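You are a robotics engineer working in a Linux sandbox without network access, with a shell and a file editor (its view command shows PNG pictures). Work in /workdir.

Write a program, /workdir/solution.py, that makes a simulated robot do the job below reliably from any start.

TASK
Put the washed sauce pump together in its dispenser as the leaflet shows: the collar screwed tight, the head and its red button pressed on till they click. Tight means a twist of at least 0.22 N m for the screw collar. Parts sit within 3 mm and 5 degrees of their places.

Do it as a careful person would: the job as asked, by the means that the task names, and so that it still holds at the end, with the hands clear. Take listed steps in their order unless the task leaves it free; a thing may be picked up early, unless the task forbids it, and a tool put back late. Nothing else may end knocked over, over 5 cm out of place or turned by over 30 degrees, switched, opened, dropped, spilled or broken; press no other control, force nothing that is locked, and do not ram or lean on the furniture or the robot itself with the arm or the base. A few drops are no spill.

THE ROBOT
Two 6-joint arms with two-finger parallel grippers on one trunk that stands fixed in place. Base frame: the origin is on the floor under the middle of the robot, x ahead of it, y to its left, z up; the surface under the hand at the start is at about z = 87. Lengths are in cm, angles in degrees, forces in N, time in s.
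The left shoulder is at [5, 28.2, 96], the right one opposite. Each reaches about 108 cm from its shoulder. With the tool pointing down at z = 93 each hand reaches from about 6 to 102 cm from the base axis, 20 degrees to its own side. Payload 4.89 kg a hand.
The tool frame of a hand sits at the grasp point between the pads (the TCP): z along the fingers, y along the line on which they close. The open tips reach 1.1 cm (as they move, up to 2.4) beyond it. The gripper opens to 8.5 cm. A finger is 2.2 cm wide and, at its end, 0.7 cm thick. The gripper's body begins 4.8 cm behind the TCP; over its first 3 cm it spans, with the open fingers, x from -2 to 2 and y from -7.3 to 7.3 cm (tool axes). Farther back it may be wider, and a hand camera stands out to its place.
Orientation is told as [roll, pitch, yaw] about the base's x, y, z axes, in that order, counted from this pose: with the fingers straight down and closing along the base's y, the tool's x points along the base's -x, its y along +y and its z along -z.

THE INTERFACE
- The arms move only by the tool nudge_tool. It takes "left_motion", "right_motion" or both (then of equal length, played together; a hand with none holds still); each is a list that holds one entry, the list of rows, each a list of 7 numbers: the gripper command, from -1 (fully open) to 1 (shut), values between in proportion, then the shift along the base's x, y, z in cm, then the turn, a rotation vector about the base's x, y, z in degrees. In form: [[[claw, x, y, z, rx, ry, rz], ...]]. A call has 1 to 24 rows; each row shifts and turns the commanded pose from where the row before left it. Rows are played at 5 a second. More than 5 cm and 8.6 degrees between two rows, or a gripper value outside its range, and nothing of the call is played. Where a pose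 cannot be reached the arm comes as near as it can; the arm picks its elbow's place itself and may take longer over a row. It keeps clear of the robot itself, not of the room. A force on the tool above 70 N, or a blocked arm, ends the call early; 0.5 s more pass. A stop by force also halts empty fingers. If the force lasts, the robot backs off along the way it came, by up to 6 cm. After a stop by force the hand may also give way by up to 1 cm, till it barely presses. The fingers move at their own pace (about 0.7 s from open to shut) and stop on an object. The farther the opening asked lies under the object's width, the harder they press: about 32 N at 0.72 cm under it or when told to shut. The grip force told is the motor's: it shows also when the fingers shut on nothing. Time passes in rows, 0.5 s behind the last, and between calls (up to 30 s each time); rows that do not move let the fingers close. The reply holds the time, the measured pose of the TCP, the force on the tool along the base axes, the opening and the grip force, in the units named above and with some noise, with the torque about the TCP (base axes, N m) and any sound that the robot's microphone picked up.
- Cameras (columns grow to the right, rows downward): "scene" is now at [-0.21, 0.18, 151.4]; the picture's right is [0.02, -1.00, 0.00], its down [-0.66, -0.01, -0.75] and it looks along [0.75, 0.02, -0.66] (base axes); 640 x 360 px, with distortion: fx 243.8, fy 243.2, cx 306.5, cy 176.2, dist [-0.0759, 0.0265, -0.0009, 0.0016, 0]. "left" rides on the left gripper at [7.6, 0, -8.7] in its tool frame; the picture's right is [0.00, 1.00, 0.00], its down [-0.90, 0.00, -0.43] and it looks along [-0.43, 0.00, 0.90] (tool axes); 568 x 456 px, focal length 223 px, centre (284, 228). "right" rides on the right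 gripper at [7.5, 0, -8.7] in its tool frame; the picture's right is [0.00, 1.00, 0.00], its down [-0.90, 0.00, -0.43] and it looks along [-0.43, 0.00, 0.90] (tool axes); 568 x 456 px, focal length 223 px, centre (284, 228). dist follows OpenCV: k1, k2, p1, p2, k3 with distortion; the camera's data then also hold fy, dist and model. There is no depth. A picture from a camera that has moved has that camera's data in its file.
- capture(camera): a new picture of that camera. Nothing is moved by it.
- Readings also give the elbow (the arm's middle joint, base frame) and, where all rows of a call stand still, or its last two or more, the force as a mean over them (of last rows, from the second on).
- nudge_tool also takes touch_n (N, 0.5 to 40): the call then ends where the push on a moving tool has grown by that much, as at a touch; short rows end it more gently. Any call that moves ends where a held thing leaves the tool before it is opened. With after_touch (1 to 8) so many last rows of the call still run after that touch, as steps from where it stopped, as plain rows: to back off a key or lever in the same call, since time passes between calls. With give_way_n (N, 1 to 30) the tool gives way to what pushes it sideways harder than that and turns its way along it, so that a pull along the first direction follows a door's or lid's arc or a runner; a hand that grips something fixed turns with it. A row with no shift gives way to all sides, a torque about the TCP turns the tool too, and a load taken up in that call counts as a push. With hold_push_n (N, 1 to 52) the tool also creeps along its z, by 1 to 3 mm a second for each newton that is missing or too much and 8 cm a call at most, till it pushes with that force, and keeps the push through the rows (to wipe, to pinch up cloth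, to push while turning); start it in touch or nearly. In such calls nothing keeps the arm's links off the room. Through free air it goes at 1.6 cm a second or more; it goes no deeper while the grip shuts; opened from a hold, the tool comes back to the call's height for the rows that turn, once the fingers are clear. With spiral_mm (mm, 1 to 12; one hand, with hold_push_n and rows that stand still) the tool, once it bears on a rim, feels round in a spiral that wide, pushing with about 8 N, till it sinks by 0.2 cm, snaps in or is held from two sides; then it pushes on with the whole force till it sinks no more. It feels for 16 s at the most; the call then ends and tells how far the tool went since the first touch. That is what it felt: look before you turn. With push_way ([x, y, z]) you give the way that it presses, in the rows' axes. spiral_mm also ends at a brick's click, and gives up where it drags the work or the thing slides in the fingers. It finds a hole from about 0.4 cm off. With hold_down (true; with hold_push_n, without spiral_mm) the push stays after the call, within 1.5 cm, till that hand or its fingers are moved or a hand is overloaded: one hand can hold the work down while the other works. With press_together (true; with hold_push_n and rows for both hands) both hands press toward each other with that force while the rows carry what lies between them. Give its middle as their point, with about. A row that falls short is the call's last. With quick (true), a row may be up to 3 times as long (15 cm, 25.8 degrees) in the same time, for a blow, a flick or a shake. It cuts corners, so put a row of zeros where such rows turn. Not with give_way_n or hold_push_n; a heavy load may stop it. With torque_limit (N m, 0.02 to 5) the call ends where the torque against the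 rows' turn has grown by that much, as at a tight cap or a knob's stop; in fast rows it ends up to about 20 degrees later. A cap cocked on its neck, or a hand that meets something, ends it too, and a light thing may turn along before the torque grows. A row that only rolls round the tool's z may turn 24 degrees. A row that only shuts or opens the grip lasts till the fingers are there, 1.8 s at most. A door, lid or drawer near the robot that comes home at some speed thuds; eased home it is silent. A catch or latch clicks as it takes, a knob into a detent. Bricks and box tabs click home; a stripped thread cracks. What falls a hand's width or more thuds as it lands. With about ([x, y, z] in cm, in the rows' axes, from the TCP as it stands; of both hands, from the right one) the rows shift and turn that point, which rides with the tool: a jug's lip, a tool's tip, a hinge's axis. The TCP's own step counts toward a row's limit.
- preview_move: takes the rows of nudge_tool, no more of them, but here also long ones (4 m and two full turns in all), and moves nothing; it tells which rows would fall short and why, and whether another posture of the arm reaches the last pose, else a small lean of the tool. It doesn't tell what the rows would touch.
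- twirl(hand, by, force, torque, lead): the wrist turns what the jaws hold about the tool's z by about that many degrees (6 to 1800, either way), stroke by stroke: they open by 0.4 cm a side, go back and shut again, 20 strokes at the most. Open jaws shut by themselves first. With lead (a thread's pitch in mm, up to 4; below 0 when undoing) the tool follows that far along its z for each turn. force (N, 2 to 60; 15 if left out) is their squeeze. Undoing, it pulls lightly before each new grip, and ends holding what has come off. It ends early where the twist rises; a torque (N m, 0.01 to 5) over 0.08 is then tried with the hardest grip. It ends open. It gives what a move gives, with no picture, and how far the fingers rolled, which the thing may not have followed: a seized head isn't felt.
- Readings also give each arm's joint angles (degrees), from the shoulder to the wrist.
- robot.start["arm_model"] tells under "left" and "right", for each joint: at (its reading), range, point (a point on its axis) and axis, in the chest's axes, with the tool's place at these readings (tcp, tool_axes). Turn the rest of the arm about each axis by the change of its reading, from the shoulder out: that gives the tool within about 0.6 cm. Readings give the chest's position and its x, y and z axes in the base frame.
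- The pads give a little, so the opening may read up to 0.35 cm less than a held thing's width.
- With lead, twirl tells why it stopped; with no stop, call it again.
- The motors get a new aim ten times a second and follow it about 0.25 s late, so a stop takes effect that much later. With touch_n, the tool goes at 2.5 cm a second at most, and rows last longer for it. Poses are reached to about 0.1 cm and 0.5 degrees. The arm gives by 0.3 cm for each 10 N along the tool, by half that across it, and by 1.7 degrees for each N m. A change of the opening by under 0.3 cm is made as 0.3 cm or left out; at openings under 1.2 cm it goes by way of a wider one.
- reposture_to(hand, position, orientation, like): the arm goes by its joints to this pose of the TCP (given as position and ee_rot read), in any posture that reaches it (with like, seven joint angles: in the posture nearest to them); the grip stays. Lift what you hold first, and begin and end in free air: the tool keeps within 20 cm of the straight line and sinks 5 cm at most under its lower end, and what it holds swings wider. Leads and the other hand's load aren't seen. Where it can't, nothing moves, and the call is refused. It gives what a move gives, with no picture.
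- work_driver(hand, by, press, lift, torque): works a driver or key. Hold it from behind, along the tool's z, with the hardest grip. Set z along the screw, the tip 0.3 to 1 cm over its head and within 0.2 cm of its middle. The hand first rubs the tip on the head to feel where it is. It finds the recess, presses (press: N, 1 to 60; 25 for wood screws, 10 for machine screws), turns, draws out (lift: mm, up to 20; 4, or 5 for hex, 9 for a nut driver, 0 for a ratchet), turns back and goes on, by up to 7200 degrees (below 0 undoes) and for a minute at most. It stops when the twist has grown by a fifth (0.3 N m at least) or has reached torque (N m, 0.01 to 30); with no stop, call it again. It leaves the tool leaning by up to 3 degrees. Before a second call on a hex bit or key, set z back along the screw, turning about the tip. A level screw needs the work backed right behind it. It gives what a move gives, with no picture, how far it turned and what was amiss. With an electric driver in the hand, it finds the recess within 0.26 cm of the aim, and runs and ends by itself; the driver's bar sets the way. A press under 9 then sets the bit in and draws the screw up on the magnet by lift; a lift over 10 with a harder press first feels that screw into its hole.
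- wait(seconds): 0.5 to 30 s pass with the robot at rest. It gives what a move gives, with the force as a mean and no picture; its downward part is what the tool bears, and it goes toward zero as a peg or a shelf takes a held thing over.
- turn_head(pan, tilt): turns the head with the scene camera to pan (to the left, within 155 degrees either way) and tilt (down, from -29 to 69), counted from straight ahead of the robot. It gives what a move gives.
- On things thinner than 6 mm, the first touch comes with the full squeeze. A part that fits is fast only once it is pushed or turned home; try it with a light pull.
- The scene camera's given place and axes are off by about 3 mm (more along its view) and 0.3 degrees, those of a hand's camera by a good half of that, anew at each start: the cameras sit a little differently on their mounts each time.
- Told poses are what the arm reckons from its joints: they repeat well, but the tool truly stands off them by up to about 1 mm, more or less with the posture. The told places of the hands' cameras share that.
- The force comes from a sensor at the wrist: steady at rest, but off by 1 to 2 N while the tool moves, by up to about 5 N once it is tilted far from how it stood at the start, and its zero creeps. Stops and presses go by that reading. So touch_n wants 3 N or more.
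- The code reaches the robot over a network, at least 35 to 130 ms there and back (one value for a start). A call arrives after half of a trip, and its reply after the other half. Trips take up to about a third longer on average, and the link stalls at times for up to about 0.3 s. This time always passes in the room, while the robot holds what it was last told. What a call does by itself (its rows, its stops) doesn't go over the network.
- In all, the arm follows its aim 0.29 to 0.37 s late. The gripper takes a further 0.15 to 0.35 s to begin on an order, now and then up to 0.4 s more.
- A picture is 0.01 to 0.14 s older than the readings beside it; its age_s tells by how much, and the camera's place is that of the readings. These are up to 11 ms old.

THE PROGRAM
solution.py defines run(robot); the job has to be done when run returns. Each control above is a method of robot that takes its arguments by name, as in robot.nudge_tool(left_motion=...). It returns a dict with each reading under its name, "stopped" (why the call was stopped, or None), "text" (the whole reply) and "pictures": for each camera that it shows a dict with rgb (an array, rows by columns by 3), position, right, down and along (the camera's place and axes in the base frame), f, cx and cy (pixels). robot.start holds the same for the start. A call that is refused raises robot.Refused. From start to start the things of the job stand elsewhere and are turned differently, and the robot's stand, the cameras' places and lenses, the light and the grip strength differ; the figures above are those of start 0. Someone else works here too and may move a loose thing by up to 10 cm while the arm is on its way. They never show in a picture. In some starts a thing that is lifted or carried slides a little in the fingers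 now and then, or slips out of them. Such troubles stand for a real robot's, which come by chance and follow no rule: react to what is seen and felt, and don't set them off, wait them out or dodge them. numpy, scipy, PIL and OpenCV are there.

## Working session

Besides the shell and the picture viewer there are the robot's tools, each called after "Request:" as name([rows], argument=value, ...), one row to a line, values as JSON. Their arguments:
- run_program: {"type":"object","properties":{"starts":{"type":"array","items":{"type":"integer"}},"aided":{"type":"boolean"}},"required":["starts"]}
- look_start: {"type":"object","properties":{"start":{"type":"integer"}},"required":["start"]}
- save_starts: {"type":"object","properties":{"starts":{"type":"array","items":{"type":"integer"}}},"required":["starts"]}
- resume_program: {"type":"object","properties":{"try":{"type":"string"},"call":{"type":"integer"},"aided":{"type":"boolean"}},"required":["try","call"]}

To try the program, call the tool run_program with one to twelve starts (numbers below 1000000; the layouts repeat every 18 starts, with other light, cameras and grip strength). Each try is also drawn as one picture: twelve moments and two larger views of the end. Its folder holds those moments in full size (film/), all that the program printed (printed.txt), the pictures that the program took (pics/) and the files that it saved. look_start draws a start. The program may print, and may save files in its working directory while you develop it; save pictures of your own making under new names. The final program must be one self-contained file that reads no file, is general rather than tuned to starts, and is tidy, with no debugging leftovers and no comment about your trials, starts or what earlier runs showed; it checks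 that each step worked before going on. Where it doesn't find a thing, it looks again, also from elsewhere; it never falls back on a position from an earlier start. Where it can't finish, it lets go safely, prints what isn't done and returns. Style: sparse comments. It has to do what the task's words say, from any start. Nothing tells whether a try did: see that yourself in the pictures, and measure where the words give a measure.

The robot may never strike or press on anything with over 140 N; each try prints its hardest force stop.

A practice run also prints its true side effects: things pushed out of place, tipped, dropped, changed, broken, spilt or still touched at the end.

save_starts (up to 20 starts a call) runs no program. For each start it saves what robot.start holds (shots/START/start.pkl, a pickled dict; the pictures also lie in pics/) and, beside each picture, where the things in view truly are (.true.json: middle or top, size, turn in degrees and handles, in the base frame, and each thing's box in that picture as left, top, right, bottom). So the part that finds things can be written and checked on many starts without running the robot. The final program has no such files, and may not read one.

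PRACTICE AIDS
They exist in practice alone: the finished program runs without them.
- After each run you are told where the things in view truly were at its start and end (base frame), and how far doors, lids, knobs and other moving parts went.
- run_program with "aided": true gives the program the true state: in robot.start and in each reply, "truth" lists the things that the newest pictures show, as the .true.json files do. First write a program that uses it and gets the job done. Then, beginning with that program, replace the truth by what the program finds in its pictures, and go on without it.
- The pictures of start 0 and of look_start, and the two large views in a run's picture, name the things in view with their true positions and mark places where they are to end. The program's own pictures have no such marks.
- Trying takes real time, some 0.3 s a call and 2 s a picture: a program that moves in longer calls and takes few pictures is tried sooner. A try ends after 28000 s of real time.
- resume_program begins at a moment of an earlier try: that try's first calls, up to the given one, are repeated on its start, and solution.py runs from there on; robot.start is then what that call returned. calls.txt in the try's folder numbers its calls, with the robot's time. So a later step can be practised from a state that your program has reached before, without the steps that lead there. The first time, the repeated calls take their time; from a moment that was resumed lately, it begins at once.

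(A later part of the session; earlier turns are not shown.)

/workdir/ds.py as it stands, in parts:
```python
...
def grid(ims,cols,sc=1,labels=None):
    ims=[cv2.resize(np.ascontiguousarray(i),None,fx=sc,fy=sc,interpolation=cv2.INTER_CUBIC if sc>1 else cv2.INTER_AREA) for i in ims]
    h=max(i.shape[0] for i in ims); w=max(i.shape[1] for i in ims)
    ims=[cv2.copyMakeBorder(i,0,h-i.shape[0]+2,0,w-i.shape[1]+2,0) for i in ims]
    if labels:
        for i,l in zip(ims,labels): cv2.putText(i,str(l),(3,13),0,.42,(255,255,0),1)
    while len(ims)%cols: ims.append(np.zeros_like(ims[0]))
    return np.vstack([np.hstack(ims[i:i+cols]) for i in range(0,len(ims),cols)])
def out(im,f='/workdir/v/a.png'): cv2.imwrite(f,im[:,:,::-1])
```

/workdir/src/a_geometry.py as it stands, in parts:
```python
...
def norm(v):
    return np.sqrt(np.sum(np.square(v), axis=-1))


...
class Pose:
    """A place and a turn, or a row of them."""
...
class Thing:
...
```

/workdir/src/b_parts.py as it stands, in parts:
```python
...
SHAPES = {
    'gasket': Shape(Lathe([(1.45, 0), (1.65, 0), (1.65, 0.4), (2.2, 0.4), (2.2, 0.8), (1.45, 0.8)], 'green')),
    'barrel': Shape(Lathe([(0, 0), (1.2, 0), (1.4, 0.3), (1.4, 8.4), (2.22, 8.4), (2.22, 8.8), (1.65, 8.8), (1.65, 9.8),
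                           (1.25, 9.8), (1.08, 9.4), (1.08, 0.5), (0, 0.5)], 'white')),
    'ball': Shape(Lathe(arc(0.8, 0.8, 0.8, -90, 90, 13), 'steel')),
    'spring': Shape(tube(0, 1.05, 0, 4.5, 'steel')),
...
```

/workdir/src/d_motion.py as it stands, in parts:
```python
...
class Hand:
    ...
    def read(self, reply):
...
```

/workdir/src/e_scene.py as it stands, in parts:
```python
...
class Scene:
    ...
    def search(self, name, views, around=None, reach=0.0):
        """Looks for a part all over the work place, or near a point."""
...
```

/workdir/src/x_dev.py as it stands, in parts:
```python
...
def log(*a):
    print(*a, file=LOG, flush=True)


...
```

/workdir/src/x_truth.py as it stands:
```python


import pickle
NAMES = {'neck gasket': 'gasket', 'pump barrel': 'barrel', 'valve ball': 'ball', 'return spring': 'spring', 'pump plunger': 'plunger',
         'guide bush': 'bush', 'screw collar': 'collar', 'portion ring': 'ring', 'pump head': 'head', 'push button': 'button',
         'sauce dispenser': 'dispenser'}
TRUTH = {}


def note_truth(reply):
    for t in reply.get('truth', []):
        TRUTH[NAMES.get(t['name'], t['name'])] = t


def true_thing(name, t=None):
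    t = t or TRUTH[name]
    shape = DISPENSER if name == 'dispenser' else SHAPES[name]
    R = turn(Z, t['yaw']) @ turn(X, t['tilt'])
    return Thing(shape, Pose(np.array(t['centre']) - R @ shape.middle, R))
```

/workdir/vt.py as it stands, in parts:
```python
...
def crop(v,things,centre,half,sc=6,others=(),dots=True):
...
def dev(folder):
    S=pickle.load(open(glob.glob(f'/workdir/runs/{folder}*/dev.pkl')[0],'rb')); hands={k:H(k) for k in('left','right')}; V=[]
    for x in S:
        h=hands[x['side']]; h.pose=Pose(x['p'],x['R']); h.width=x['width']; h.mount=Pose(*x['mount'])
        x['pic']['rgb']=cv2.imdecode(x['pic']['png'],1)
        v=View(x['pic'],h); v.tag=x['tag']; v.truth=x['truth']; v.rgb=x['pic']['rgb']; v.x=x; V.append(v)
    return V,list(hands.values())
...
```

Request:
run_program(starts=[16,0,3,4,5,6], aided=true)

```text
start 16: the program ran to its end; ended at 851 s after 374 calls; force stops 0; side effects: none; picture: runs/020_start16/film.png
truly, at the start (base frame, cm): neck gasket middle [66.5, 10.5, 88.7], turned -90.0 degrees; pump barrel middle [75.0, 10.5, 92.7], turned -90.0 degrees; valve ball middle [71.1, 20.5, 88.6], turned 142.0 degrees; return spring middle [60.6, 15.4, 90.0], turned 13.0 degrees; pump plunger middle [75.0, -19.5, 92.5], turned -90.0 degrees; guide bush middle [79.8, 0.4, 88.7], turned 33.0 degrees; portion ring middle [76.2, -37.3, 87.6], turned 14.0 degrees; screw collar middle [66.9, -20.9, 90.1], turned 44.0 degrees; pump head middle [76.7, -27.9, 89.3], turned 28.0 degrees; push button middle [57.6, 5.2, 88.5], turned 165.0 degrees; sauce dispenser middle [66.0, -5.5, 93.4], turned -90.0 degrees; sauce pump parts board middle [69.0, -5.5, 88.6], turned -90.0 degrees
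truly, at the end (base frame, cm): portion ring middle [66.0, -5.4, 102.9], turned 101.0 degrees; screw collar middle [66.0, -5.5, 100.0], turned 36.0 degrees; pump head middle [66.0, -8.0, 107.5], turned -90.0 degrees; push button middle [66.0, -5.4, 109.0], turned 156.0 degrees
truly, parts that move: detergent pump head slides from 0 (shut) to 18 (open) mm: -0 at the start, -0 to -0 on the way, -0 at the end; sanitiser spray trigger turns from 0 (shut) to 20 (open) degrees: -0 at the start, -0 to -0 on the way, -0 at the end
SLID plunger call 152 before err [0.07 0.03 0.82] tilt 0.3/0 after err [0.1  0.04 0.18] tilt 1.8/0

start 0: the program ran to its end; ended at 960 s after 389 calls; force stops 0; side effects: none; picture: runs/020_start0/film.png
truly, at the start (base frame, cm): neck gasket middle [66.5, 20.5, 88.7], turned -90.0 degrees; pump barrel middle [75.9, 5.9, 92.7], turned 170.0 degrees; valve ball middle [55.6, 25.8, 87.8], turned 91.0 degrees; return spring middle [83.3, 18.2, 88.0], turned 93.0 degrees; pump plunger middle [75.0, -9.5, 92.5], turned -90.0 degrees; guide bush middle [83.4, 4.6, 87.9], turned 83.0 degrees; portion ring middle [71.1, -29.7, 87.6], turned -162.0 degrees; screw collar middle [64.9, -12.1, 90.1], turned 171.0 degrees; pump head middle [82.2, -15.4, 88.8], turned 86.0 degrees; push button middle [57.3, 15.7, 88.5], turned -125.0 degrees; sanitiser spray trigger middle [86.8, -28.7, 109.5], turned to -0.0 degrees (shut 0.0, open 20.0); sauce dispenser middle [66.0, 4.5, 93.4], turned -90.0 degrees; dish cloth middle [71.0, -49.5, 87.1], its own corners [[59.1, -37.7, 87.4], [59.1, -61.4, 87.2], [82.9, -61.4, 87.1], [82.9, -37.6, 87.3]], 100% lying open; sanitiser spray middle [90.0, -30.5, 100.5], turned -30.0 degrees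; sauce pump parts board middle [69.0, 4.5, 88.6], turned -90.0 degrees
truly, at the end (base frame, cm): portion ring middle [66.0, 4.5, 102.9], turned -134.0 degrees; screw collar middle [66.0, 4.5, 100.0], turned 175.0 degrees; pump head middle [66.0, 1.8, 107.5], turned -89.0 degrees; push button middle [66.0, 4.5, 109.0], turned -131.0 degrees
truly, parts that move: sanitiser spray trigger turns from 0 (shut) to 20 (open) degrees: -0 at the start, -0 to -0 on the way, -0 at the end; detergent pump head slides from 0 (shut) to 18 (open) mm: -0 at the start, -0 to -0 on the way, -0 at the end
SLID spring call 123 before err [ 0.03 -0.    0.03] tilt 0.1/176 after err [0.08 0.06 0.01] tilt 0.6/176

start 3: the program ran to its end; ended at 802 s after 356 calls; force stops 0; side effects: none; picture: runs/020_start3/film.png
truly, at the start (base frame, cm): neck gasket middle [56.5, 15.5, 88.7], turned -90.0 degrees; pump barrel middle [64.1, 12.4, 92.7], turned -35.0 degrees; valve ball middle [48.4, 28.1, 88.6], turned 116.0 degrees; return spring middle [61.2, 23.6, 90.0], turned 113.0 degrees; pump plunger middle [65.0, -14.5, 92.5], turned -90.0 degrees; guide bush middle [73.4, -17.5, 87.9], turned 66.0 degrees; portion ring middle [68.4, -33.7, 87.6], turned -86.0 degrees; screw collar middle [56.6, -12.0, 90.1], turned 116.0 degrees; pump head middle [57.8, -22.4, 89.3], turned 89.0 degrees; push button middle [50.5, 9.5, 88.5], turned -90.0 degrees; sanitiser spray trigger middle [76.8, -33.7, 109.5], turned to -0.0 degrees (shut 0.0, open 20.0); sauce dispenser middle [56.0, -0.5, 93.4], turned -90.0 degrees; sauce pump parts board middle [59.0, -0.5, 88.6], turned -90.0 degrees; striped glass cloth middle [86.6, 39.8, 120.9], its own corners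 [[96.3, 43.2, 118.6], [91.8, 29.4, 119.2], [91.8, 30.2, 121.6], [73.7, 50.9, 122.2]], 25% lying open; sanitiser spray middle [80.0, -35.5, 100.5], turned -30.0 degrees; sauce pump leaflet middle [87.2, 8.2, 100.3], turned -92.0 degrees
truly, at the end (base frame, cm): pump plunger middle [55.9, -0.5, 102.5], turned -80.0 degrees; portion ring middle [56.0, -0.5, 102.9], turned -47.0 degrees; screw collar middle [56.0, -0.5, 100.0], turned 73.0 degrees; pump head middle [56.0, -3.1, 107.5], turned -89.0 degrees; push button middle [55.9, -0.5, 109.0], turned -88.0 degrees; dish cloth middle [61.0, -54.5, 87.1], its own corners [[49.1, -42.7, 87.4], [49.1, -66.4, 87.2], [72.9, -66.4, 87.1], [72.9, -42.6, 87.3]], 100% lying open; dinner plate middle [61.0, 60.5, 88.2], turned 180.0 degrees; sanitiser spray trigger middle [76.8, -33.7, 109.5], turned to -0.0 degrees (shut 0.0, open 20.0)
truly, parts that move: sanitiser spray trigger turns from 0 (shut) to 20 (open) degrees: -0 at the start, -0 to -0 on the way, -0 at the end
SLID collar call 201 before err [-0.05 -0.01  0.32] tilt 0.2/0 after err [-0.1   0.04  0.05] tilt 1.0/0

start 4: the program ran to its end; ended at 840 s after 361 calls; force stops 0; side effects: none; picture: runs/020_start4/film.png
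truly, at the start (base frame, cm): neck gasket middle [56.5, 15.5, 88.7], turned -90.0 degrees; pump barrel middle [65.0, 15.5, 92.7], turned -90.0 degrees; valve ball middle [61.8, 23.4, 88.6], turned 90.0 degrees; return spring middle [69.1, 23.7, 90.0], turned 105.0 degrees; pump plunger middle [65.0, -14.5, 92.5], turned -90.0 degrees; guide bush middle [67.5, 0.9, 88.7], turned -171.0 degrees; portion ring middle [61.8, -33.5, 87.6], turned -119.0 degrees; screw collar middle [70.0, -8.8, 90.1], turned 13.0 degrees; pump head middle [52.5, -20.7, 89.3], turned -40.0 degrees; push button middle [46.4, -4.6, 88.3], turned 179.0 degrees; sanitiser spray trigger middle [76.8, -33.7, 109.5], turned to -0.0 degrees (shut 0.0, open 20.0); sauce dispenser middle [56.0, -0.5, 93.4], turned -90.0 degrees; sanitiser spray middle [80.0, -35.5, 100.5], turned -30.0 degrees; dish cloth middle [61.0, -54.5, 87.1], its own corners [[49.1, -42.7, 87.4], [49.1, -66.4, 87.2], [73.0, -66.4, 87.1], [73.0, -42.6, 87.3]], 100% lying open; sauce pump parts board middle [59.0, -0.5, 88.6], turned -90.0 degrees
truly, at the end (base frame, cm): pump barrel middle [56.0, -0.5, 95.9], turned -111.0 degrees; pump plunger middle [56.1, -0.5, 102.5], turned -73.0 degrees; guide bush middle [56.1, -0.5, 100.9], turned 180.0 degrees; portion ring middle [56.1, -0.4, 102.9], turned -91.0 degrees; screw collar middle [56.0, -0.5, 100.0], turned 15.0 degrees; pump head middle [56.2, -3.1, 107.6], turned -87.0 degrees; push button middle [56.0, -0.4, 109.1], turned -178.0 degrees; dish cloth middle [61.0, -54.5, 87.1], its own corners [[49.1, -42.7, 87.4], [49.1, -66.4, 87.2], [73.0, -66.4, 87.1], [73.0, -42.6, 87.3]], 100% lying open; dinner plate middle [61.0, 60.5, 88.2], turned -180.0 degrees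; sanitiser spray trigger middle [76.8, -33.7, 109.5], turned to -0.0 degrees (shut 0.0, open 20.0)
truly, parts that move: sanitiser spray trigger turns from 0 (shut) to 20 (open) degrees: -0 at the start, -0 to -0 on the way, -0 at the end
SLID button call 346 before err [-0.01  0.02 -0.  ] tilt 0.4/4 after err [0.07 0.01 0.01] tilt 0.8/4

start 5: the program ran to its end; ended at 939 s after 389 calls; force stops 0; side effects: none; picture: runs/020_start5/film.png
truly, at the start (base frame, cm): neck gasket middle [71.5, 5.5, 88.7], turned -90.0 degrees; pump barrel middle [77.7, 2.9, 92.7], turned -99.0 degrees; valve ball middle [63.3, 14.5, 88.6], turned -42.0 degrees; return spring middle [59.7, 5.8, 88.0], turned -90.0 degrees; pump plunger middle [80.0, -24.5, 92.5], turned -90.0 degrees; guide bush middle [89.9, -7.6, 87.9], turned -78.0 degrees; portion ring middle [66.4, -34.9, 88.4], turned -177.0 degrees; screw collar middle [68.4, -28.6, 90.1], turned 82.0 degrees; pump head middle [80.0, -33.7, 89.7], turned -90.0 degrees; push button middle [62.6, -0.9, 88.5], turned -119.0 degrees; sauce dispenser middle [71.0, -10.5, 93.4], turned -90.0 degrees
truly, at the end (base frame, cm): pump barrel middle [70.9, -10.4, 95.9], turned -111.0 degrees; valve ball middle [71.0, -10.4, 92.2], turned -55.0 degrees; return spring middle [70.9, -10.5, 95.5], turned 125.0 degrees; pump plunger middle [71.0, -10.4, 102.5], turned -82.0 degrees; guide bush middle [70.9, -10.4, 100.9], turned 161.0 degrees; portion ring middle [71.0, -10.4, 102.9], turned -153.0 degrees; screw collar middle [71.0, -10.5, 100.0], turned 65.0 degrees; pump head middle [71.0, -13.1, 107.5], turned -88.0 degrees; push button middle [70.9, -10.4, 109.0], turned -97.0 degrees
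truly, parts that move: sanitiser spray trigger turns from 0 (shut) to 20 (open) degrees: -0 at the start, -0 to -0 on the way, -0 at the end; detergent pump head slides from 0 (shut) to 18 (open) mm: -0 at the start, -0 to -0 on the way, -0 at the end
SLID barrel call 74 before err [0.05 0.06 0.62] tilt 0.1/0 after err [ 0.12  0.02 -0.02] tilt 0.3/0
SLID spring call 138 before err [0.17 0.   0.25] tilt 0.3/1 after err [0.17 0.   0.25] tilt 0.3/1
SLID bush call 211 before err [-0.21 -0.1  -0.31] tilt 0.2/3 after err [-0.21 -0.1  -0.31] tilt 0.2/3
SLID bush call 218 before err [-0.19 -0.1  -0.33] tilt 0.1/3 after err [-0.19 -0.1  -0.33] tilt 0.1/3
SLID head call 337 before err [0.23 0.21 0.04] tilt 0.4/1 after err [0.05 0.16 0.08] tilt 0.3/1

start 6: the program ran to its end; ended at 916 s after 390 calls; force stops 0; side effects: none; picture: runs/020_start6/film.png
truly, at the start (base frame, cm): neck gasket middle [66.5, 20.5, 88.7], turned -90.0 degrees; pump barrel middle [75.0, 20.5, 92.7], turned -90.0 degrees; valve ball middle [81.9, 23.6, 87.8], turned -90.0 degrees; return spring middle [69.2, 29.2, 90.0], turned 93.0 degrees; pump plunger middle [75.0, -9.5, 92.5], turned -90.0 degrees; guide bush middle [82.1, -10.6, 88.3], turned 98.0 degrees; portion ring middle [57.7, -25.2, 88.1], turned 108.0 degrees; screw collar middle [77.0, 9.3, 90.1], turned -97.0 degrees; pump head middle [57.9, -14.0, 89.3], turned 165.0 degrees; push button middle [60.5, 14.5, 88.5], turned -90.0 degrees; sauce dispenser middle [66.0, 4.5, 93.4], turned -90.0 degrees; sauce pump parts board middle [69.0, 4.5, 88.6], turned -90.0 degrees
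truly, at the end (base frame, cm): portion ring middle [66.0, 4.6, 102.9], turned -151.0 degrees; screw collar middle [66.0, 4.5, 100.0], turned -119.0 degrees; pump head middle [66.0, 1.9, 107.5], turned -89.0 degrees; push button middle [65.9, 4.6, 109.0], turned -75.0 degrees
truly, parts that move: sanitiser spray trigger turns from 0 (shut) to 20 (open) degrees: -0 at the start, -0 to -0 on the way, -0 at the end; detergent pump head slides from 0 (shut) to 18 (open) mm: -0 at the start, -0 to -0 on the way, -0 at the end
barrel: it slipped out of the fingers
  (call 73)
SLID plunger call 171 before err [-0.04  0.01  0.36] tilt 0.5/1 after err [-0.09 -0.09  0.3 ] tilt 1.2/1
SLID bush call 197 before err [-0.27 -0.05  0.36] tilt 0.3/4 after err [-0.27 -0.05  0.36] tilt 0.3/4
```

```bash
cd /workdir; cat > lg.py <<'E'
import sys,glob,re
import numpy as np
for d in sorted(sum([glob.glob(f'/workdir/runs/{a}*') for a in sys.argv[1:]],[])):
    try: L=open(d+'/log.txt').read().splitlines()
    except FileNotFoundError: continue
    now='';F={};snap=[];tz=0;tr=[];sp=[];steps=[];lab=''
    for l in L:
        if l.startswith('=='): now=l.split()[2]; continue
        m=re.search(r'F \[(.*?)\] Tz (\S+)',l)
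        if m:
            f=np.linalg.norm([float(x) for x in m[1].split()]); 
            if 'press' not in l: F[now]=max(F.get(now,0),f)
            if 'screw' in l: tz=max(tz,float(m[2]))
            if 'heard' in l: snap.append(now[:4]+':'+l.split()[2].split('>')[-1]+':'+re.search(r"heard: ([^']*)",l)[1][:12])
            if 'spiral' in l or 'since the first' in l: sp.append(now)
            if ' aim' in l or '>aim' in l: steps.append('aim')
        if 'TROUBLE' in l: tr.append(now+':'+l[10:50])
        if 'label' in l and 'board' in l: lab=l.split()[1]
    print(d.split('/')[-1],'Tz',tz,'lab',lab,'F>6',{k:round(v) for k,v in F.items() if v>6},snap,'spiral' if sp else '',sp or '',set(steps) or '',tr or '')
E
python3 lg.py 020; sed -n '/== fit barrel/,/== fit ball/p' runs/020_start6/log.txt | cut -c1-250
```

```text
020_start0 Tz 0.41 lab 182.25 F>6 {'spring': 6} ['head:press_held:snap', 'butt:press_held:snap']    
020_start16 Tz 0.37 lab 180.5 F>6 {} ['head:press_held:snap', 'butt:press_held:snap']    
020_start3 Tz 0.43 lab 182.0 F>6 {} ['head:press_held:snap', 'butt:press_held:snap']    
020_start4 Tz 0.4 lab 182.0 F>6 {'collar': 6} ['ball:grip:thud', 'head:press_held:snap', 'butt:press_held:snap']    
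020_start5 Tz 0.46 lab 180.75 F>6 {'bush': 8} ['ball:grip:thud', 'head:press_held:snap', 'butt:press_held:snap'] spiral ['bush']  
020_start6 Tz 0.41 lab 182.5 F>6 {} ['head:press_held:snap', 'butt:press_held:snap'] spiral ['bush']  ['barrel:it slipped out of the fingers']
== fit barrel call 62
  plan barrel left cost 0.02 final True lean 0/0 open 5.30 hold [ 0.    0.   11.29]
      63 t160 circle>go l [ 74.96  20.36 103.52] [   0.   -0. -122.] w 8.49 F [-0.2 -0.7  0.1] Tz 0.02  
      65 t165 circle>go l [ 74.99  20.36 103.53] [ 0. -0. -7.] w 8.49 F [ 0.  -0.4  0. ] Tz 0.01  
      67 t170 circle>go l [ 75.    20.36 103.54] [ -0.   0. 108.] w 8.49 F [ 0.  -0.6  0. ] Tz 0.01  
  track barrel True [74.95 20.36 92.7 ] 0.69 err [-0.05 -0.14  0.  ] tilt 0.0/0
  plan barrel left cost 0.01 final True lean 0/0 open 5.30 hold [ 0.    0.   11.29]
      69 t174 close_in>go l [ 75.01  20.37 103.57] [-0.  0. -6.] w 5.28 F [ 0.  -0.4 -0.3] Tz 0.01  
      71 t178 fit>pick_up l [75.   20.36 99.03] [ 0.  0. -6.] w 5.28 F [ 0.2 -0.4  0.1] Tz 0.02  
      72 t181 pick_up>grip l [75.01 20.36 99.04] [ 0.  0. -6.] w 3.27 F [ 0.  -0.4  0.2] Tz 0.01  
      73 t182 fit>pick_up l [ 74.99  20.36 102.8 ] [ 0.  0. -6.] w 2.4 F [ 0.2 -0.5 -0.3] Tz 0.0 stopped in row 5 (left hand): the held thing left the tool; the commanded pose is now the measured one 
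  TROUBLE it slipped out of the fingers
  RECOVER barrel  73
      74 t184 let_go>grip l [ 74.99  20.36 102.82] [ 0.  0. -6.] w 3.27 F [ 0.5 -0.4 -0.3] Tz 0.0  
      75 t186 recover>let_go l [ 74.98  20.37 107.29] [ 0.  0. -6.] w 3.27 F [ 0.4 -0.3 -0.8] Tz 0.0  
      76 t190 circle>go l [ 74.97  20.38 111.02] [  0.  -0. 108.] w 8.52 F [ 0.1 -0.7 -0.7] Tz -0.01  
      78 t195 circle>go l [ 74.98  20.38 111.03] [-0.  0. -7.] w 8.52 F [ 0.5 -0.8 -0.3] Tz 0.01  
      80 t200 circle>go l [ 75.    20.38 111.05] [   0.   -0. -122.] w 8.52 F [ 0.4 -0.4  0. ] Tz 0.0  
  search barrel [ 74.99  20.36 102.8 ] True [74.92 20.41 92.7 ] 0.63 err [-0.08 -0.09  0.  ] tilt 0.0/0
  plan barrel left cost 0.02 final True lean 0/0 open 5.30 hold [ 0.    0.   11.29]
      82 t202 circle>go l [ 74.85  20.38 103.56] [   0.    0. -122.] w 8.52 F [ 0.5 -0.8 -0.2] Tz 0.02  
      84 t207 circle>go l [ 74.9   20.39 103.6 ] [ 0.  0. -7.] w 8.52 F [ 0.1 -0.5 -0.1] Tz 0.01  
      86 t211 circle>go l [ 74.88  20.41 103.57] [  0.  -0. 108.] w 8.52 F [ 0.1 -0.8 -0.1] Tz 0.0  
  track barrel True [74.93 20.39 92.7 ] 0.67 err [-0.07 -0.11  0.  ] tilt 0.0/0
  plan barrel left cost 0.02 final True lean 0/0 open 5.30 hold [ 0.    0.   11.29]
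      88 t216 close_in>go l [ 74.89  20.4  103.59] [-0.  0. -1.] w 5.31 F [ 0.3 -0.8 -0.1] Tz 0.0  
      90 t220 fit>pick_up l [74.89 20.42 99.12] [-0.  0. -1.] w 5.31 F [-0.1 -0.4  0. ] Tz 0.02  
      91 t222 pick_up>grip l [74.89 20.42 99.13] [-0.  0. -1.] w 3.24 F [-0.1 -0.6 -0.1] Tz 0.03  
      92 t224 fit>pick_up l [ 74.89  20.42 103.11] [-0.  0. -1.] w 3.24 F [ 0.2 -0.9 -0.1] Tz 0.01  
      93 t228 line_up>go l [ 65.84   4.37 113.21] [ -0.   0. -15.] w 3.21 F [ 0.6 -0.6 -0.3] Tz 0.01  
  load barrel m 0.52>0.60 before err [-0.12 -0.05 -0.02] tilt 0.0/0 after err [-0.09 -0.11 -0.06] tilt 0.3/0 w 3.21 disp 0.58
      95 t229 fit>put_on l [ 65.84   4.45 111.37] [  0.  -0. -15.] w 3.21 F [-0.1 -0.8 -0.1] Tz 0.02  
      96 t230 fit>put_on l [ 65.82   4.49 111.25] [  0.  -0. -15.] w 3.21 F [-0.1 -0.8 -0.2] Tz 0.02  
      97 t234 fit>put_on l [ 65.86   4.46 109.97] [ -0.   0. -16.] w 3.21 F [ 0.3 -0.7 -0.2] Tz 0.02  
      98 t239 fit>put_on l [ 65.85   4.47 102.98] [ -0.   0. -16.] w 3.21 F [ 0.1 -0.7 -0.4] Tz 0.02  
      99 t242 fit>put_on l [ 65.9    4.45 102.33] [ -0.  -0. -15.] w 3.21 F [ 0.6 -0.9  1.7] Tz 0.02  
      100 t244 let_go>grip l [ 65.89   4.46 102.24] [ -0.  -0. -15.] w 4.11 F [ 0.5 -0.8 -0.2] Tz 0.01  
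      101 t246 fit>let_go l [ 65.9    4.45 106.77] [ -0.  -0. -15.] w 4.11 F [ 0.2 -0.7 -0.4] Tz 0.01  
      102 t250 circle>go l [ 65.88   4.28 108.  ] [ 0. -0. 94.] w 8.52 F [ 0.3 -0.5 -0.4] Tz 0.01  
      104 t255 circle>go l [ 65.9    4.41 108.04] [  0.   0. -21.] w 8.52 F [ 0.3 -0.9 -0.4] Tz 0.01  
      106 t259 circle>go l [ 65.91   4.42 108.06] [   0.   -0. -136.] w 8.52 F [ 0.2 -1.  -0.4] Tz 0.0  
  dispenser [65.93  4.37 87.79] [-0.07 -0.13]
      108 t261 look_down_bore>go l [ 59.95  -0.35 105.74] [   0.    0. -141.] w 8.52 F [ 0.8 -0.8 -0.2] Tz 0.01  
  sits barrel True [-0.07 -0.01  0.08] tilt 0.7 yaw -2.9 | true [ 0.   0.  95.9] tilt 0 yaw -90.0
== fit ball call 109
```

```bash
cd /workdir; grep -h "  load" runs/020*/log.txt | sed 's/before //; s/after //; s/err //g; s/  */ /g' | sort -k2,2 -s | cut -c1-150; grep -h "  sits" runs/020*/log.txt | sed 's/  */ /g' | sort -k2,2 -s | grep -v "ball\|spring" | awk 'NR%3==0' | cut -c1-150
```

```text
 load ball m 0.05>0.05 [ 0.03 0. -0.01] tilt 0.2/0 [ 0.03 0. -0.01] tilt 0.2/0 w 1.6 disp 0.53
 load ball m 0.12>0.12 [-0.01 -0.02 0.02] tilt 0.3/1 [-0.01 -0.02 0.02] tilt 0.3/1 w 1.6 disp 0.59
 load ball m 0.06>0.06 [ 0.07 -0.07 -0.03] tilt 0.1/1 [ 0.07 -0.07 -0.03] tilt 0.1/1 w 1.6 disp 0.58
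 load ball m 0.04>0.04 [-0.11 -0.11 -0.06] tilt 0.2/1 [-0.11 -0.11 -0.06] tilt 0.2/1 w 1.6 disp 0.54
 load ball m 0.04>0.04 [ 0.02 0.05 -0.14] tilt 0.2/1 [ 0.02 0.05 -0.14] tilt 0.2/1 w 1.6 disp 0.58
 load ball m 0.10>0.17 [-0.13 -0.11 -0.04] tilt 0.2/1 [-0.21 -0.09 -0.06] tilt 0.2/1 w 1.59 disp 0.63
 load barrel m 0.36>0.46 [ 0.03 -0.02 0.04] tilt 0.0/0 [ 0.07 -0.11 -0.09] tilt 0.3/0 w 3.24 disp 0.48
 load barrel m 0.49>0.52 [-0.02 -0.07 -0.02] tilt 0.0/0 [-0.01 -0.11 -0.04] tilt 0.1/0 w 3.23 disp 0.66
 load barrel m 0.38>0.48 [ 0.03 -0.02 0.03] tilt 0.2/0 [ 0.13 -0.04 -0.05] tilt 0.2/0 w 3.2 disp 0.51
 load barrel m 0.44>0.52 [-0.03 -0.04 0.01] tilt 0.1/0 [-0.04 -0.09 -0.09] tilt 0.3/0 w 3.24 disp 0.48
 load barrel m 0.31>0.56 [0.05 0.06 0.62] tilt 0.1/0 [ 0.12 0.02 -0.02] tilt 0.3/0 w 3.25 disp 0.52
 load barrel m 0.52>0.60 [-0.12 -0.05 -0.02] tilt 0.0/0 [-0.09 -0.11 -0.06] tilt 0.3/0 w 3.21 disp 0.58
 load bush m 0.29>0.35 [0.07 0.02 0.02] tilt 0.2/0 [ 0.04 -0.03 -0.02] tilt 0.9/0 w 3.12 disp 0.54
 load bush m 0.40>0.44 [-0.1 -0.07 -0.04] tilt 0.2/0 [-0.07 -0.13 -0.05] tilt 0.4/0 w 3.16 disp 0.65
 load bush m 0.29>0.35 [ 0.01 0.01 -0.01] tilt 0.1/0 [ 0.01 0.07 -0.04] tilt 0.4/0 w 3.16 disp 0.64
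 load bush m 0.35>0.42 [-0.13 -0.1 0.05] tilt 0.2/0 [-0.15 -0.13 -0.02] tilt 0.5/0 w 3.2 disp 0.53
 load bush m 0.06>0.06 [ 0.09 0.14 -0.03] tilt 89.9/90 [ 0.09 0.14 -0.03] tilt 89.9/90 w 3.12 disp 0.22
 load bush m 0.06>0.06 [-0.21 -0.1 -0.31] tilt 0.2/3 [-0.21 -0.1 -0.31] tilt 0.2/3 w 3.08 disp 0.52
 load bush m 0.06>0.06 [-0.19 -0.1 -0.33] tilt 0.1/3 [-0.19 -0.1 -0.33] tilt 0.1/3 w 3.08 disp 0.52
 load bush m 0.05>0.05 [-0.27 -0.05 0.36] tilt 0.3/4 [-0.27 -0.05 0.36] tilt 0.3/4 w 3.12 disp 0.58
 load button m 0.32>0.37 [0.05 0.02 0.05] tilt 0.3/0 [ 0.06 -0.03 0.01] tilt 0.8/0 w 3.0 disp 0.39
 load button m 0.49>0.50 [-0.02 -0.01 0.04] tilt 0.3/0 [-0.01 -0.02 0.02] tilt 0.7/0 w 2.96 disp 0.57
 load button m 0.42>0.47 [ 0.03 -0.04 0.04] tilt 0.2/0 [ 0.08 -0.03 -0.01] tilt 0.3/0 w 2.99 disp 0.45
 load button m 0.32>0.48 [-0.01 0.02 -0. ] tilt 0.4/4 [0.07 0.01 0.01] tilt 0.8/4 w 3.0 disp 0.66
 load button m 0.40>0.50 [0. 0.09 0.01] tilt 0.1/0 [0.04 0.13 0.02] tilt 0.2/0 w 3.0 disp 0.51
 load button m 0.41>0.51 [-0.07 -0.06 0. ] tilt 0.2/0 [-0.03 -0.11 -0. ] tilt 1.8/0 w 3.0 disp 0.54
 load collar m 0.42>0.46 [-0.01 0.02 -0.02] tilt 0.2/0 [ 0.05 0.06 -0.06] tilt 0.6/0 w 5.48 disp 0.63
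 load collar m 0.42>0.45 [-0.02 0.07 -0.04] tilt 0.2/0 [ 0.06 0.08 -0.09] tilt 0.3/0 w 5.41 disp 0.58
 load collar m 0.20>0.42 [-0.05 -0.01 0.32] tilt 0.2/0 [-0.1 0.04 0.05] tilt 1.0/0 w 5.41 disp 0.53
 load collar m 0.41>0.50 [-0.02 0.07 0. ] tilt 0.3/0 [0. 0.01 0.03] tilt 1.6/0 w 5.48 disp 0.67
 load collar m 0.38>0.44 [ 0.07 0.04 -0.05] tilt 0.2/0 [ 0.15 0.08 -0.07] tilt 0.3/0 w 5.4 disp 0.49
 load collar m 0.48>0.54 [-0.12 -0.05 0.04] tilt 0.3/0 [-0.02 -0.1 -0.09] tilt 0.3/0 w 5.49 disp 0.58
 load gasket m 0.36>0.42 [0.04 0.06 0.02] tilt 0.2/0 [ 0.06 -0.01 -0.02] tilt 0.2/0 w 1.16 disp 0.47
 load gasket m 0.50>0.53 [-0.06 -0.03 -0.04] tilt 0.2/2 [-0.05 -0.05 -0.06] tilt 2.6/2 w 1.19 disp 0.66
 load gasket m 0.44>0.48 [ 0.05 0.01 -0. ] tilt 0.4/0 [ 0.1 -0.02 -0.1 ] tilt 0.4/0 w 1.21 disp 0.54
 load gasket m 0.26>0.50 [-0.22 -0.04 -0.05] tilt 0.2/1 [-0.1 -0.14 -0.07] tilt 0.2/1 w 1.2 disp 0.58
 load gasket m 0.42>0.46 [0.04 0.11 0.02] tilt 0.4/2 [0.03 0.12 0.02] tilt 1.6/2 w 1.2 disp 0.58
 load gasket m 0.44>0.58 [ 0.01 -0.09 0.08] tilt 0.4/1 [-0.01 -0.12 -0.02] tilt 1.1/1 w 1.2 disp 0.61
 load head m 0.36>0.49 [-0.11 -0.09 -0.06] tilt 0.1/3 [-0.01 -0.01 -0.04] tilt 0.9/3 w 3.24 disp 0.43
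 load head m 0.13>0.37 [-0.08 0.01 -0.03] tilt 0.1/0 [-0.01 -0.06 -0.08] tilt 1.8/0 w 3.36 disp 0.65
 load head m 0.32>0.44 [-0.01 0.07 0.14] tilt 0.5/3 [ 0. 0.05 -0.12] tilt 2.3/3 w 3.37 disp 0.65
 load head m 0.19>0.38 [-0.11 -0.03 -0.02] tilt 0.2/0 [-0.06 0.06 -0.08] tilt 2.8/0 w 3.37 disp 0.61
 load head m 0.33>0.48 [-0.12 0.05 0. ] tilt 0.2/0 [-0.01 -0.02 0.04] tilt 0.0/0 w 3.36 disp 0.57
 load head m 0.22>0.45 [0.23 0.21 0.04] tilt 0.4/1 [0.05 0.16 0.08] tilt 0.3/1 w 3.35 disp 0.63
 load head m 0.32>0.42 [ 0.02 0.07 -0. ] tilt 0.1/0 [-0.01 0.05 0.03] tilt 2.8/0 w 3.39 disp 0.67
 load plunger m 0.48>0.53 [-0.05 0. 0.04] tilt 0.1/0 [0.03 0.05 0.11] tilt 0.9/0 w 1.2 disp 0.66
 load plunger m 0.44>0.55 [0.07 0.03 0.82] tilt 0.3/0 [0.1 0.04 0.18] tilt 1.8/0 w 1.19 disp 0.63
 load plunger m 0.45>0.47 [-0.01 0.03 0. ] tilt 0.2/0 [0.03 0.09 0.07] tilt 1.2/0 w 1.21 disp 0.62
 load plunger m 0.44>0.50 [-0.01 -0.02 0.02] tilt 0.1/0 [ 0.03 -0.05 0.08] tilt 0.4/0 w 1.16 disp 0.72
 load plunger m 0.35>0.48 [0.01 0.07 0.01] tilt 0.2/0 [0.11 0.14 0.11] tilt 0.9/0 w 1.15 disp 0.59
 load plunger m 0.42>0.54 [-0.04 0.01 0.36] tilt 0.5/1 [-0.09 -0.09 0.3 ] tilt 1.2/1 w 1.17 disp 0.69
 load ring m 0.31>0.38 [-0.02 -0.01 -0.02] tilt 0.2/0 [0.02 0.02 0. ] tilt 0.9/0 w 2.4 disp 0.59
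 load ring m 0.32>0.47 [-0.09 0.11 -0.04] tilt 0.4/0 [-0.01 0.14 -0.03] tilt 0.6/0 w 2.48 disp 0.57
 load ring m 0.19>0.19 [-0.02 0.04 -0.09] tilt 0.2/0 [-0.02 0.04 -0.09] tilt 0.2/0 w 2.45 disp 0.56
 load ring m 0.38>0.39 [ 0.08 0.02 -0.02] tilt 0.2/0 [ 0.12 -0. -0.01] tilt 0.9/0 w 2.48 disp 0.68
 load ring m 0.32>0.46 [-0.05 0.06 -0.07] tilt 0.1/0 [ 0.01 0.1 -0.04] tilt 0.4/0 w 2.45 disp 0.51
 load ring m 0.23>0.44 [0.02 0.12 0.07] tilt 0.4/2 [-0.03 -0.01 0.02] tilt 0.7/2 w 2.49 disp 0.66
 load spring m 0.16>0.21 [ 0.03 -0. 0.03] tilt 0.1/176 [0.08 0.06 0.01] tilt 0.6/176 w 2.08 disp 0.29
 load spring m 0.10>0.10 [-0.08 -0.03 0.03] tilt 0.2/1 [-0.08 -0.03 0.03] tilt 0.2/1 w 2.07 disp 0.65
 load spring m 0.08>0.08 [ 0.06 -0.07 -0.02] tilt 0.1/0 [ 0.06 -0.07 -0.02] tilt 0.1/0 w 2.07 disp 0.60
 load spring m 0.11>0.11 [ 0.01 -0.14 0.02] tilt 0.4/1 [ 0.01 -0.14 0.02] tilt 0.4/1 w 2.04 disp 0.54
 load spring m 0.13>0.13 [0.17 0. 0.25] tilt 0.3/1 [0.17 0. 0.25] tilt 0.3/1 w 2.05 disp 0.48
 load spring m 0.09>0.09 [-0.02 -0.1 0.04] tilt 0.1/1 [-0.02 -0.1 0.04] tilt 0.1/1 w 2.07 disp 0.62
 sits barrel True [-0.12 0.13 0.06] tilt 0.5 yaw -3.7 | true [ 0. 0.1 95.9] tilt 0 yaw -44.0
 sits barrel True [-0.07 -0.01 0.08] tilt 0.7 yaw -2.9 | true [ 0. 0. 95.9] tilt 0 yaw -90.0
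 sits bush True [-0.03 -0.07 0.05] tilt 0.6 yaw -1.4 | true [ -0.1 -0.1 100.9] tilt 0 yaw 80.0
 sits bush True [-0.08 0.08 -0. ] tilt 2.3 yaw -3.4 | true [ -0.1 0.1 100.9] tilt 0 yaw 131.0
 sits button True [-0.04 0.04 0.03] tilt 1.4 yaw -2.6 | true [ -0.1 0. 109. ] tilt 1 yaw -88.0
 sits button True [-0.08 0.17 -0.05] tilt 1.8 yaw -2.4 | true [ -0.1 0.1 109. ] tilt 1 yaw -75.0
 sits collar True [-0.02 -0.03 0. ] tilt 0.1 yaw 13.9 | true [ 0. 0. 100.9] tilt 0 yaw 47.0
 sits collar True [-0.01 -0.05 -0.88] tilt 0.5 yaw -25.3 | true [ 0. 0. 100.] tilt 0 yaw 73.0
 sits collar True [-0.08 0. 0.02] tilt 0.1 yaw 10.9 | true [ 0. 0. 100.9] tilt 0 yaw 94.0
 sits collar True [-0.04 0.03 -0.92] tilt 0.5 yaw -28.6 | true [ 0. 0. 100.] tilt 0 yaw -119.0
 sits gasket True [-0.02 0.06 -0.03] tilt 0.7 yaw 6.0 | true [ 0. 0.1 99. ] tilt 0 yaw -111.0
 sits gasket True [-0.02 -0.04 -0.06] tilt 1.1 yaw -4.9 | true [ 0. -0.1 99. ] tilt 0 yaw -110.0
 sits head True [-0.06 -0.03 -0.04] tilt 1.1 yaw -89.1 | true [ 0. -2.7 107.4] tilt 2 yaw -89.0
 sits head True [-0.11 0.09 -0.03] tilt 1.1 yaw -88.8 | true [ 0. -2.6 107.4] tilt 2 yaw -89.0
 sits plunger True [-0.09 -0.09 0.07] tilt 0.2 yaw -7.4 | true [ -0.1 -0.1 102.5] tilt 0 yaw -79.0
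 sits plunger True [-0.07 -0.01 0.1 ] tilt 0.2 yaw 1.4 | true [ 0. 0. 102.5] tilt 0 yaw -72.0
 sits ring True [-0.05 0.04 0.07] tilt 0.4 yaw -0.3 | true [ 0. 0.1 102.9] tilt 0 yaw -47.0
 sits ring True [-0.08 0.05 0.07] tilt 1.9 yaw 1.1 | true [ 0. 0. 102.9] tilt 0 yaw -151.0
```

```bash
cd /workdir; sed -n '/== fit bush/,/== fit collar/p' runs/020_start6/log.txt | grep -v "circle>go" | cut -c1-220;  sed -n '/== fit bush/,/== fit collar/p' runs/020_start5/log.txt | grep -v "circle>go" | cut -c1-200; cat > t13.py <<'E'
from vt import *
ims=[];lab=[]
for r in ('020_start5','020_start6'):
    V,hands=dev(r)
    for i,v in enumerate(V):
        if v.tag=='bush' and v.x['why'] in('see_load',) or (v.tag=='bush' and v.x['why']=='close_in' and v.width<8):
            t=Thing(SHAPES['bush'],v.tool@Pose(*v.x['load'])) if v.x['load'] else None
            c=t.middle if t else v.tool.p+4.5*v.tool.z
            ims.append(crop(v,[t] if t else [],c,60,3)); lab.append(f"{r} {v.x['call']}")
out(grid(ims[:16],4,labels=lab))
E
python3 t13.py
```

```text
== fit bush call 184
  plan bush right cost 2.67 final True lean 3/50 open 5.20 hold [0.17 0.84 2.93]
  track bush True [ 82.12 -10.58  88.34] 0.57 err [0.02 0.02 0.04] tilt 53.1/52
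  plan bush right cost 2.70 final True lean 3/50 open 5.20 hold [0.08 0.86 2.93]
      191 t448 close_in>go r [ 83.46 -10.6   94.77] [-0.  3. -1.] w 5.19 F [-0.5  0.6 -0.5] Tz 0.03  
      193 t452 fit>pick_up r [ 83.29 -10.63  90.32] [ 0.  3. -1.] w 5.19 F [-0.6  0.6 -0.3] Tz 0.06  
      194 t455 pick_up>grip r [ 83.3  -10.63  90.32] [ 0.  3. -1.] w 3.12 F [-0.4  0.3 -0.3] Tz 0.04  
      195 t457 fit>pick_up r [ 83.31 -10.64  94.26] [ 0.  3. -1.] w 3.12 F [-0.4  0.  -1. ] Tz 0.02  
      196 t461 line_up>go r [ 65.23   4.09 112.8 ] [ -0. -50.  25.] w 3.12 F [1.7 1.1 0.1] Tz -0.09  
  load bush m 0.05>0.05 before err [-0.27 -0.05  0.36] tilt 0.3/4 after err [-0.27 -0.05  0.36] tilt 0.3/4 w 3.12 disp 0.58
SLID bush call 197 before err [-0.27 -0.05  0.36] tilt 0.3/4 after err [-0.27 -0.05  0.36] tilt 0.3/4
      198 t463 fit>put_on r [ 65.22   4.06 110.83] [  0. -50.  24.] w 3.12 F [1.4 1.2 0.1] Tz -0.09  
      199 t464 fit>put_on r [ 65.09   4.08 110.71] [  0. -50.  24.] w 3.12 F [1.3 1.4 0. ] Tz -0.11  
      200 t465 fit>put_on r [ 65.12   4.11 110.61] [  0. -50.  24.] w 3.12 F [1.2 1.1 1.3] Tz -0.09 TOUCH 
      201 t484 fit>put_on r [ 64.83   4.24 103.31] [ -1. -52.  25.] w 3.09 F [1.9 0.9 1.5] Tz -0.09 stopped in row 2 (right hand): it sank and bears again, or is held from two sides; the commanded pose is now the measure
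      202 t485 let_go>grip r [ 64.83   4.24 103.31] [ -1. -52.  25.] w 4.05 F [ 1.6  1.1 -0.1] Tz -0.08  
      203 t487 fit>let_go r [ 61.6    2.77 106.08] [ -1. -52.  25.] w 4.05 F [1.4 1.5 0.1] Tz -0.14  
  dispenser [66.    4.49 87.79] [-0.   -0.01]
  sits bush True [-0.08  0.08 -0.  ] tilt 2.3 yaw -3.4 | true [ -0.1   0.1 100.9] tilt 0 yaw 131.0
== fit collar call 209
== fit bush call 180
  plan bush right cost 4.09 final False lean 30/60 open 5.20 hold [-0.68  0.75 -0.89]
  track bush True [89.85 -7.51 87.9 ] 0.6 err [-0.05  0.09  0.  ] tilt 180.0/180
  plan bush right cost 4.22 final False lean 30/60 open 5.20 hold [-0.7   0.73 -0.89]
      187 t482 close_in>go r [ 87.91 -10.15  93.53] [ -0. -30.  54.] w 5.25 F [ 0.7  1.5 -0.6] Tz -0.07  
      189 t485 fit>pick_up r [89.25 -8.33 89.68] [  0. -30.  55.] w 5.25 F [ 1.4  1.2 -0.4] Tz 0.0  
      190 t488 pick_up>grip r [89.25 -8.33 89.69] [  0. -30.  55.] w 3.12 F [ 1.4  1.3 -0.5] Tz 0.0  
      191 t490 fit>pick_up r [89.22 -8.32 93.66] [  0. -30.  55.] w 3.12 F [ 0.8  1.3 -1.2] Tz -0.06  
      192 t496 set_down>go r [ 50.43 -11.62 113.84] [-0. 60. 73.] w 3.12 F [-1.3 -0.8  2.9] Tz 0.12  
      193 t498 set_down>go r [54.7  -8.74 93.58] [-0. 60. 73.] w 3.12 F [-1.  -0.7  2.7] Tz 0.1  
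  load bush m 0.06>0.06 before err [ 0.09  0.14 -0.03] tilt 89.9/90 after err [ 0.09  0.14 -0.03] tilt 89.9/90 w 3.12 disp 0.22
      195 t503 fit>set_down r [54.68 -8.75 89.54] [-0. 60. 73.] w 3.12 F [-1.2 -0.7  3.5] Tz 0.13 TOUCH 
      196 t505 let_go>grip r [54.68 -8.74 89.55] [-1. 60. 72.] w 4.0 F [-1.2 -0.8  3. ] Tz 0.12  
      197 t507 set_down>let_go r [55.74 -5.04 91.73] [-1. 60. 72.] w 4.05 F [-1.5 -1.   2.2] Tz 0.14  
  plan bush right cost 3.94 final True lean 50/40 open 5.20 hold [-0.78  0.83  3.03]
  track bush True [ 54.12 -10.48  88.64] 0.43 err [0.02 0.12 0.14] tilt 90.0/90
  plan bush right cost 3.94 final True lean 50/40 open 5.20 hold [-0.54  1.    3.03]
      204 t530 close_in>go r [ 52.47 -15.81  92.69] [  -1.   50. -107.] w 5.2 F [ 3.2  1.5 -1.1] Tz 0.22  
      206 t534 fit>pick_up r [ 53.65 -12.59  89.79] [   0.   50. -106.] w 5.2 F [ 2.9  0.8 -1.3] Tz 0.22  
      207 t536 pick_up>grip r [ 53.65 -12.59  89.79] [   0.   50. -106.] w 3.08 F [ 3.   0.8 -1.3] Tz 0.23  
      208 t538 fit>pick_up r [ 53.65 -12.59  93.78] [   0.   50. -106.] w 3.08 F [ 2.9  1.  -2.3] Tz 0.18  
      209 t544 line_up>go r [ 65.03 -11.44 112.71] [ 34. -24. -16.] w 3.08 F [ 1.3  1.8 -0.5] Tz -0.09  
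      210 t546 line_up>go r [ 69.67 -10.96 112.74] [  0. -40.  29.] w 3.08 F [0.5 2.4 0.1] Tz -0.21  
  load bush m 0.06>0.06 before err [-0.21 -0.1  -0.31] tilt 0.2/3 after err [-0.21 -0.1  -0.31] tilt 0.2/3 w 3.08 disp 0.52
SLID bush call 211 before err [-0.21 -0.1  -0.31] tilt 0.2/3 after err [-0.21 -0.1  -0.31] tilt 0.2/3
      212 t548 fit>put_on r [ 69.82 -10.97 110.84] [ -0. -40.  29.] w 3.08 F [0.7 2.4 0.6] Tz -0.21  
      213 t549 fit>put_on r [ 69.83 -10.88 110.72] [  0. -40.  28.] w 3.08 F [0.9 2.7 0.8] Tz -0.22  
      214 t552 fit>put_on r [ 69.86 -11.07 109.91] [  0. -40.  28.] w 3.08 F [0.7 2.3 1.8] Tz -0.19 TOUCH 
      215 t570 fit>put_on r [ 69.9  -10.97 109.88] [ -0. -40.  28.] w 3.08 F [0.3 2.7 7.7] Tz -0.23  ['the right tool went since the first touch: [0.04, 0.03, -0.01]']
      216 t571 fit>put_on r [ 69.92 -10.89 112.31] [  0. -40.  28.] w 3.08 F [ 1.3  2.7 -0.1] Tz -0.23  
      217 t572 line_up>go r [ 69.8  -10.95 112.72] [  0. -40.  28.] w 3.08 F [ 1.   2.6 -0.3] Tz -0.22  
  load bush m 0.06>0.06 before err [-0.19 -0.1  -0.33] tilt 0.1/3 after err [-0.19 -0.1  -0.33] tilt 0.1/3 w 3.08 disp 0.52
SLID bush call 218 before err [-0.19 -0.1  -0.33] tilt 0.1/3 after err [-0.19 -0.1  -0.33] tilt 0.1/3
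      219 t574 fit>put_on r [ 69.87 -10.97 110.85] [  0. -40.  28.] w 3.08 F [0.5 2.6 0.3] Tz -0.24  
      220 t575 fit>put_on r [ 69.88 -10.97 110.76] [  0. -40.  28.] w 3.08 F [0.8 2.4 0.5] Tz -0.21  
      221 t579 fit>put_on r [ 69.87 -10.95 109.44] [  0. -40.  28.] w 3.08 F [0.7 2.8 0.7] Tz -0.23  
      222 t583 fit>put_on r [ 69.98 -10.95 104.06] [  0. -40.  28.] w 3.08 F [0.9 3.  1. ] Tz -0.23  
      223 t586 fit>put_on r [ 70.   -10.99 103.44] [  0. -40.  28.] w 3.08 F [0.9 2.8 0.5] Tz -0.23 TOUCH 
      224 t588 let_go>grip r [ 69.99 -10.99 103.44] [ -0. -40.  29.] w 4.05 F [0.9 2.7 0.6] Tz -0.22  
      225 t589 fit>let_go r [ 67.52 -12.27 106.94] [ -0. -40.  29.] w 4.05 F [ 1.   2.9 -0.4] Tz -0.26  
  dispenser [ 71.05 -10.39  87.79] [0.05 0.11]
  sits bush True [-0.01 -0.05  0.08] tilt 2.3 yaw 0.3 | true [  0.    0.  100.9] tilt 0 yaw 163.0
== fit collar call 231
```

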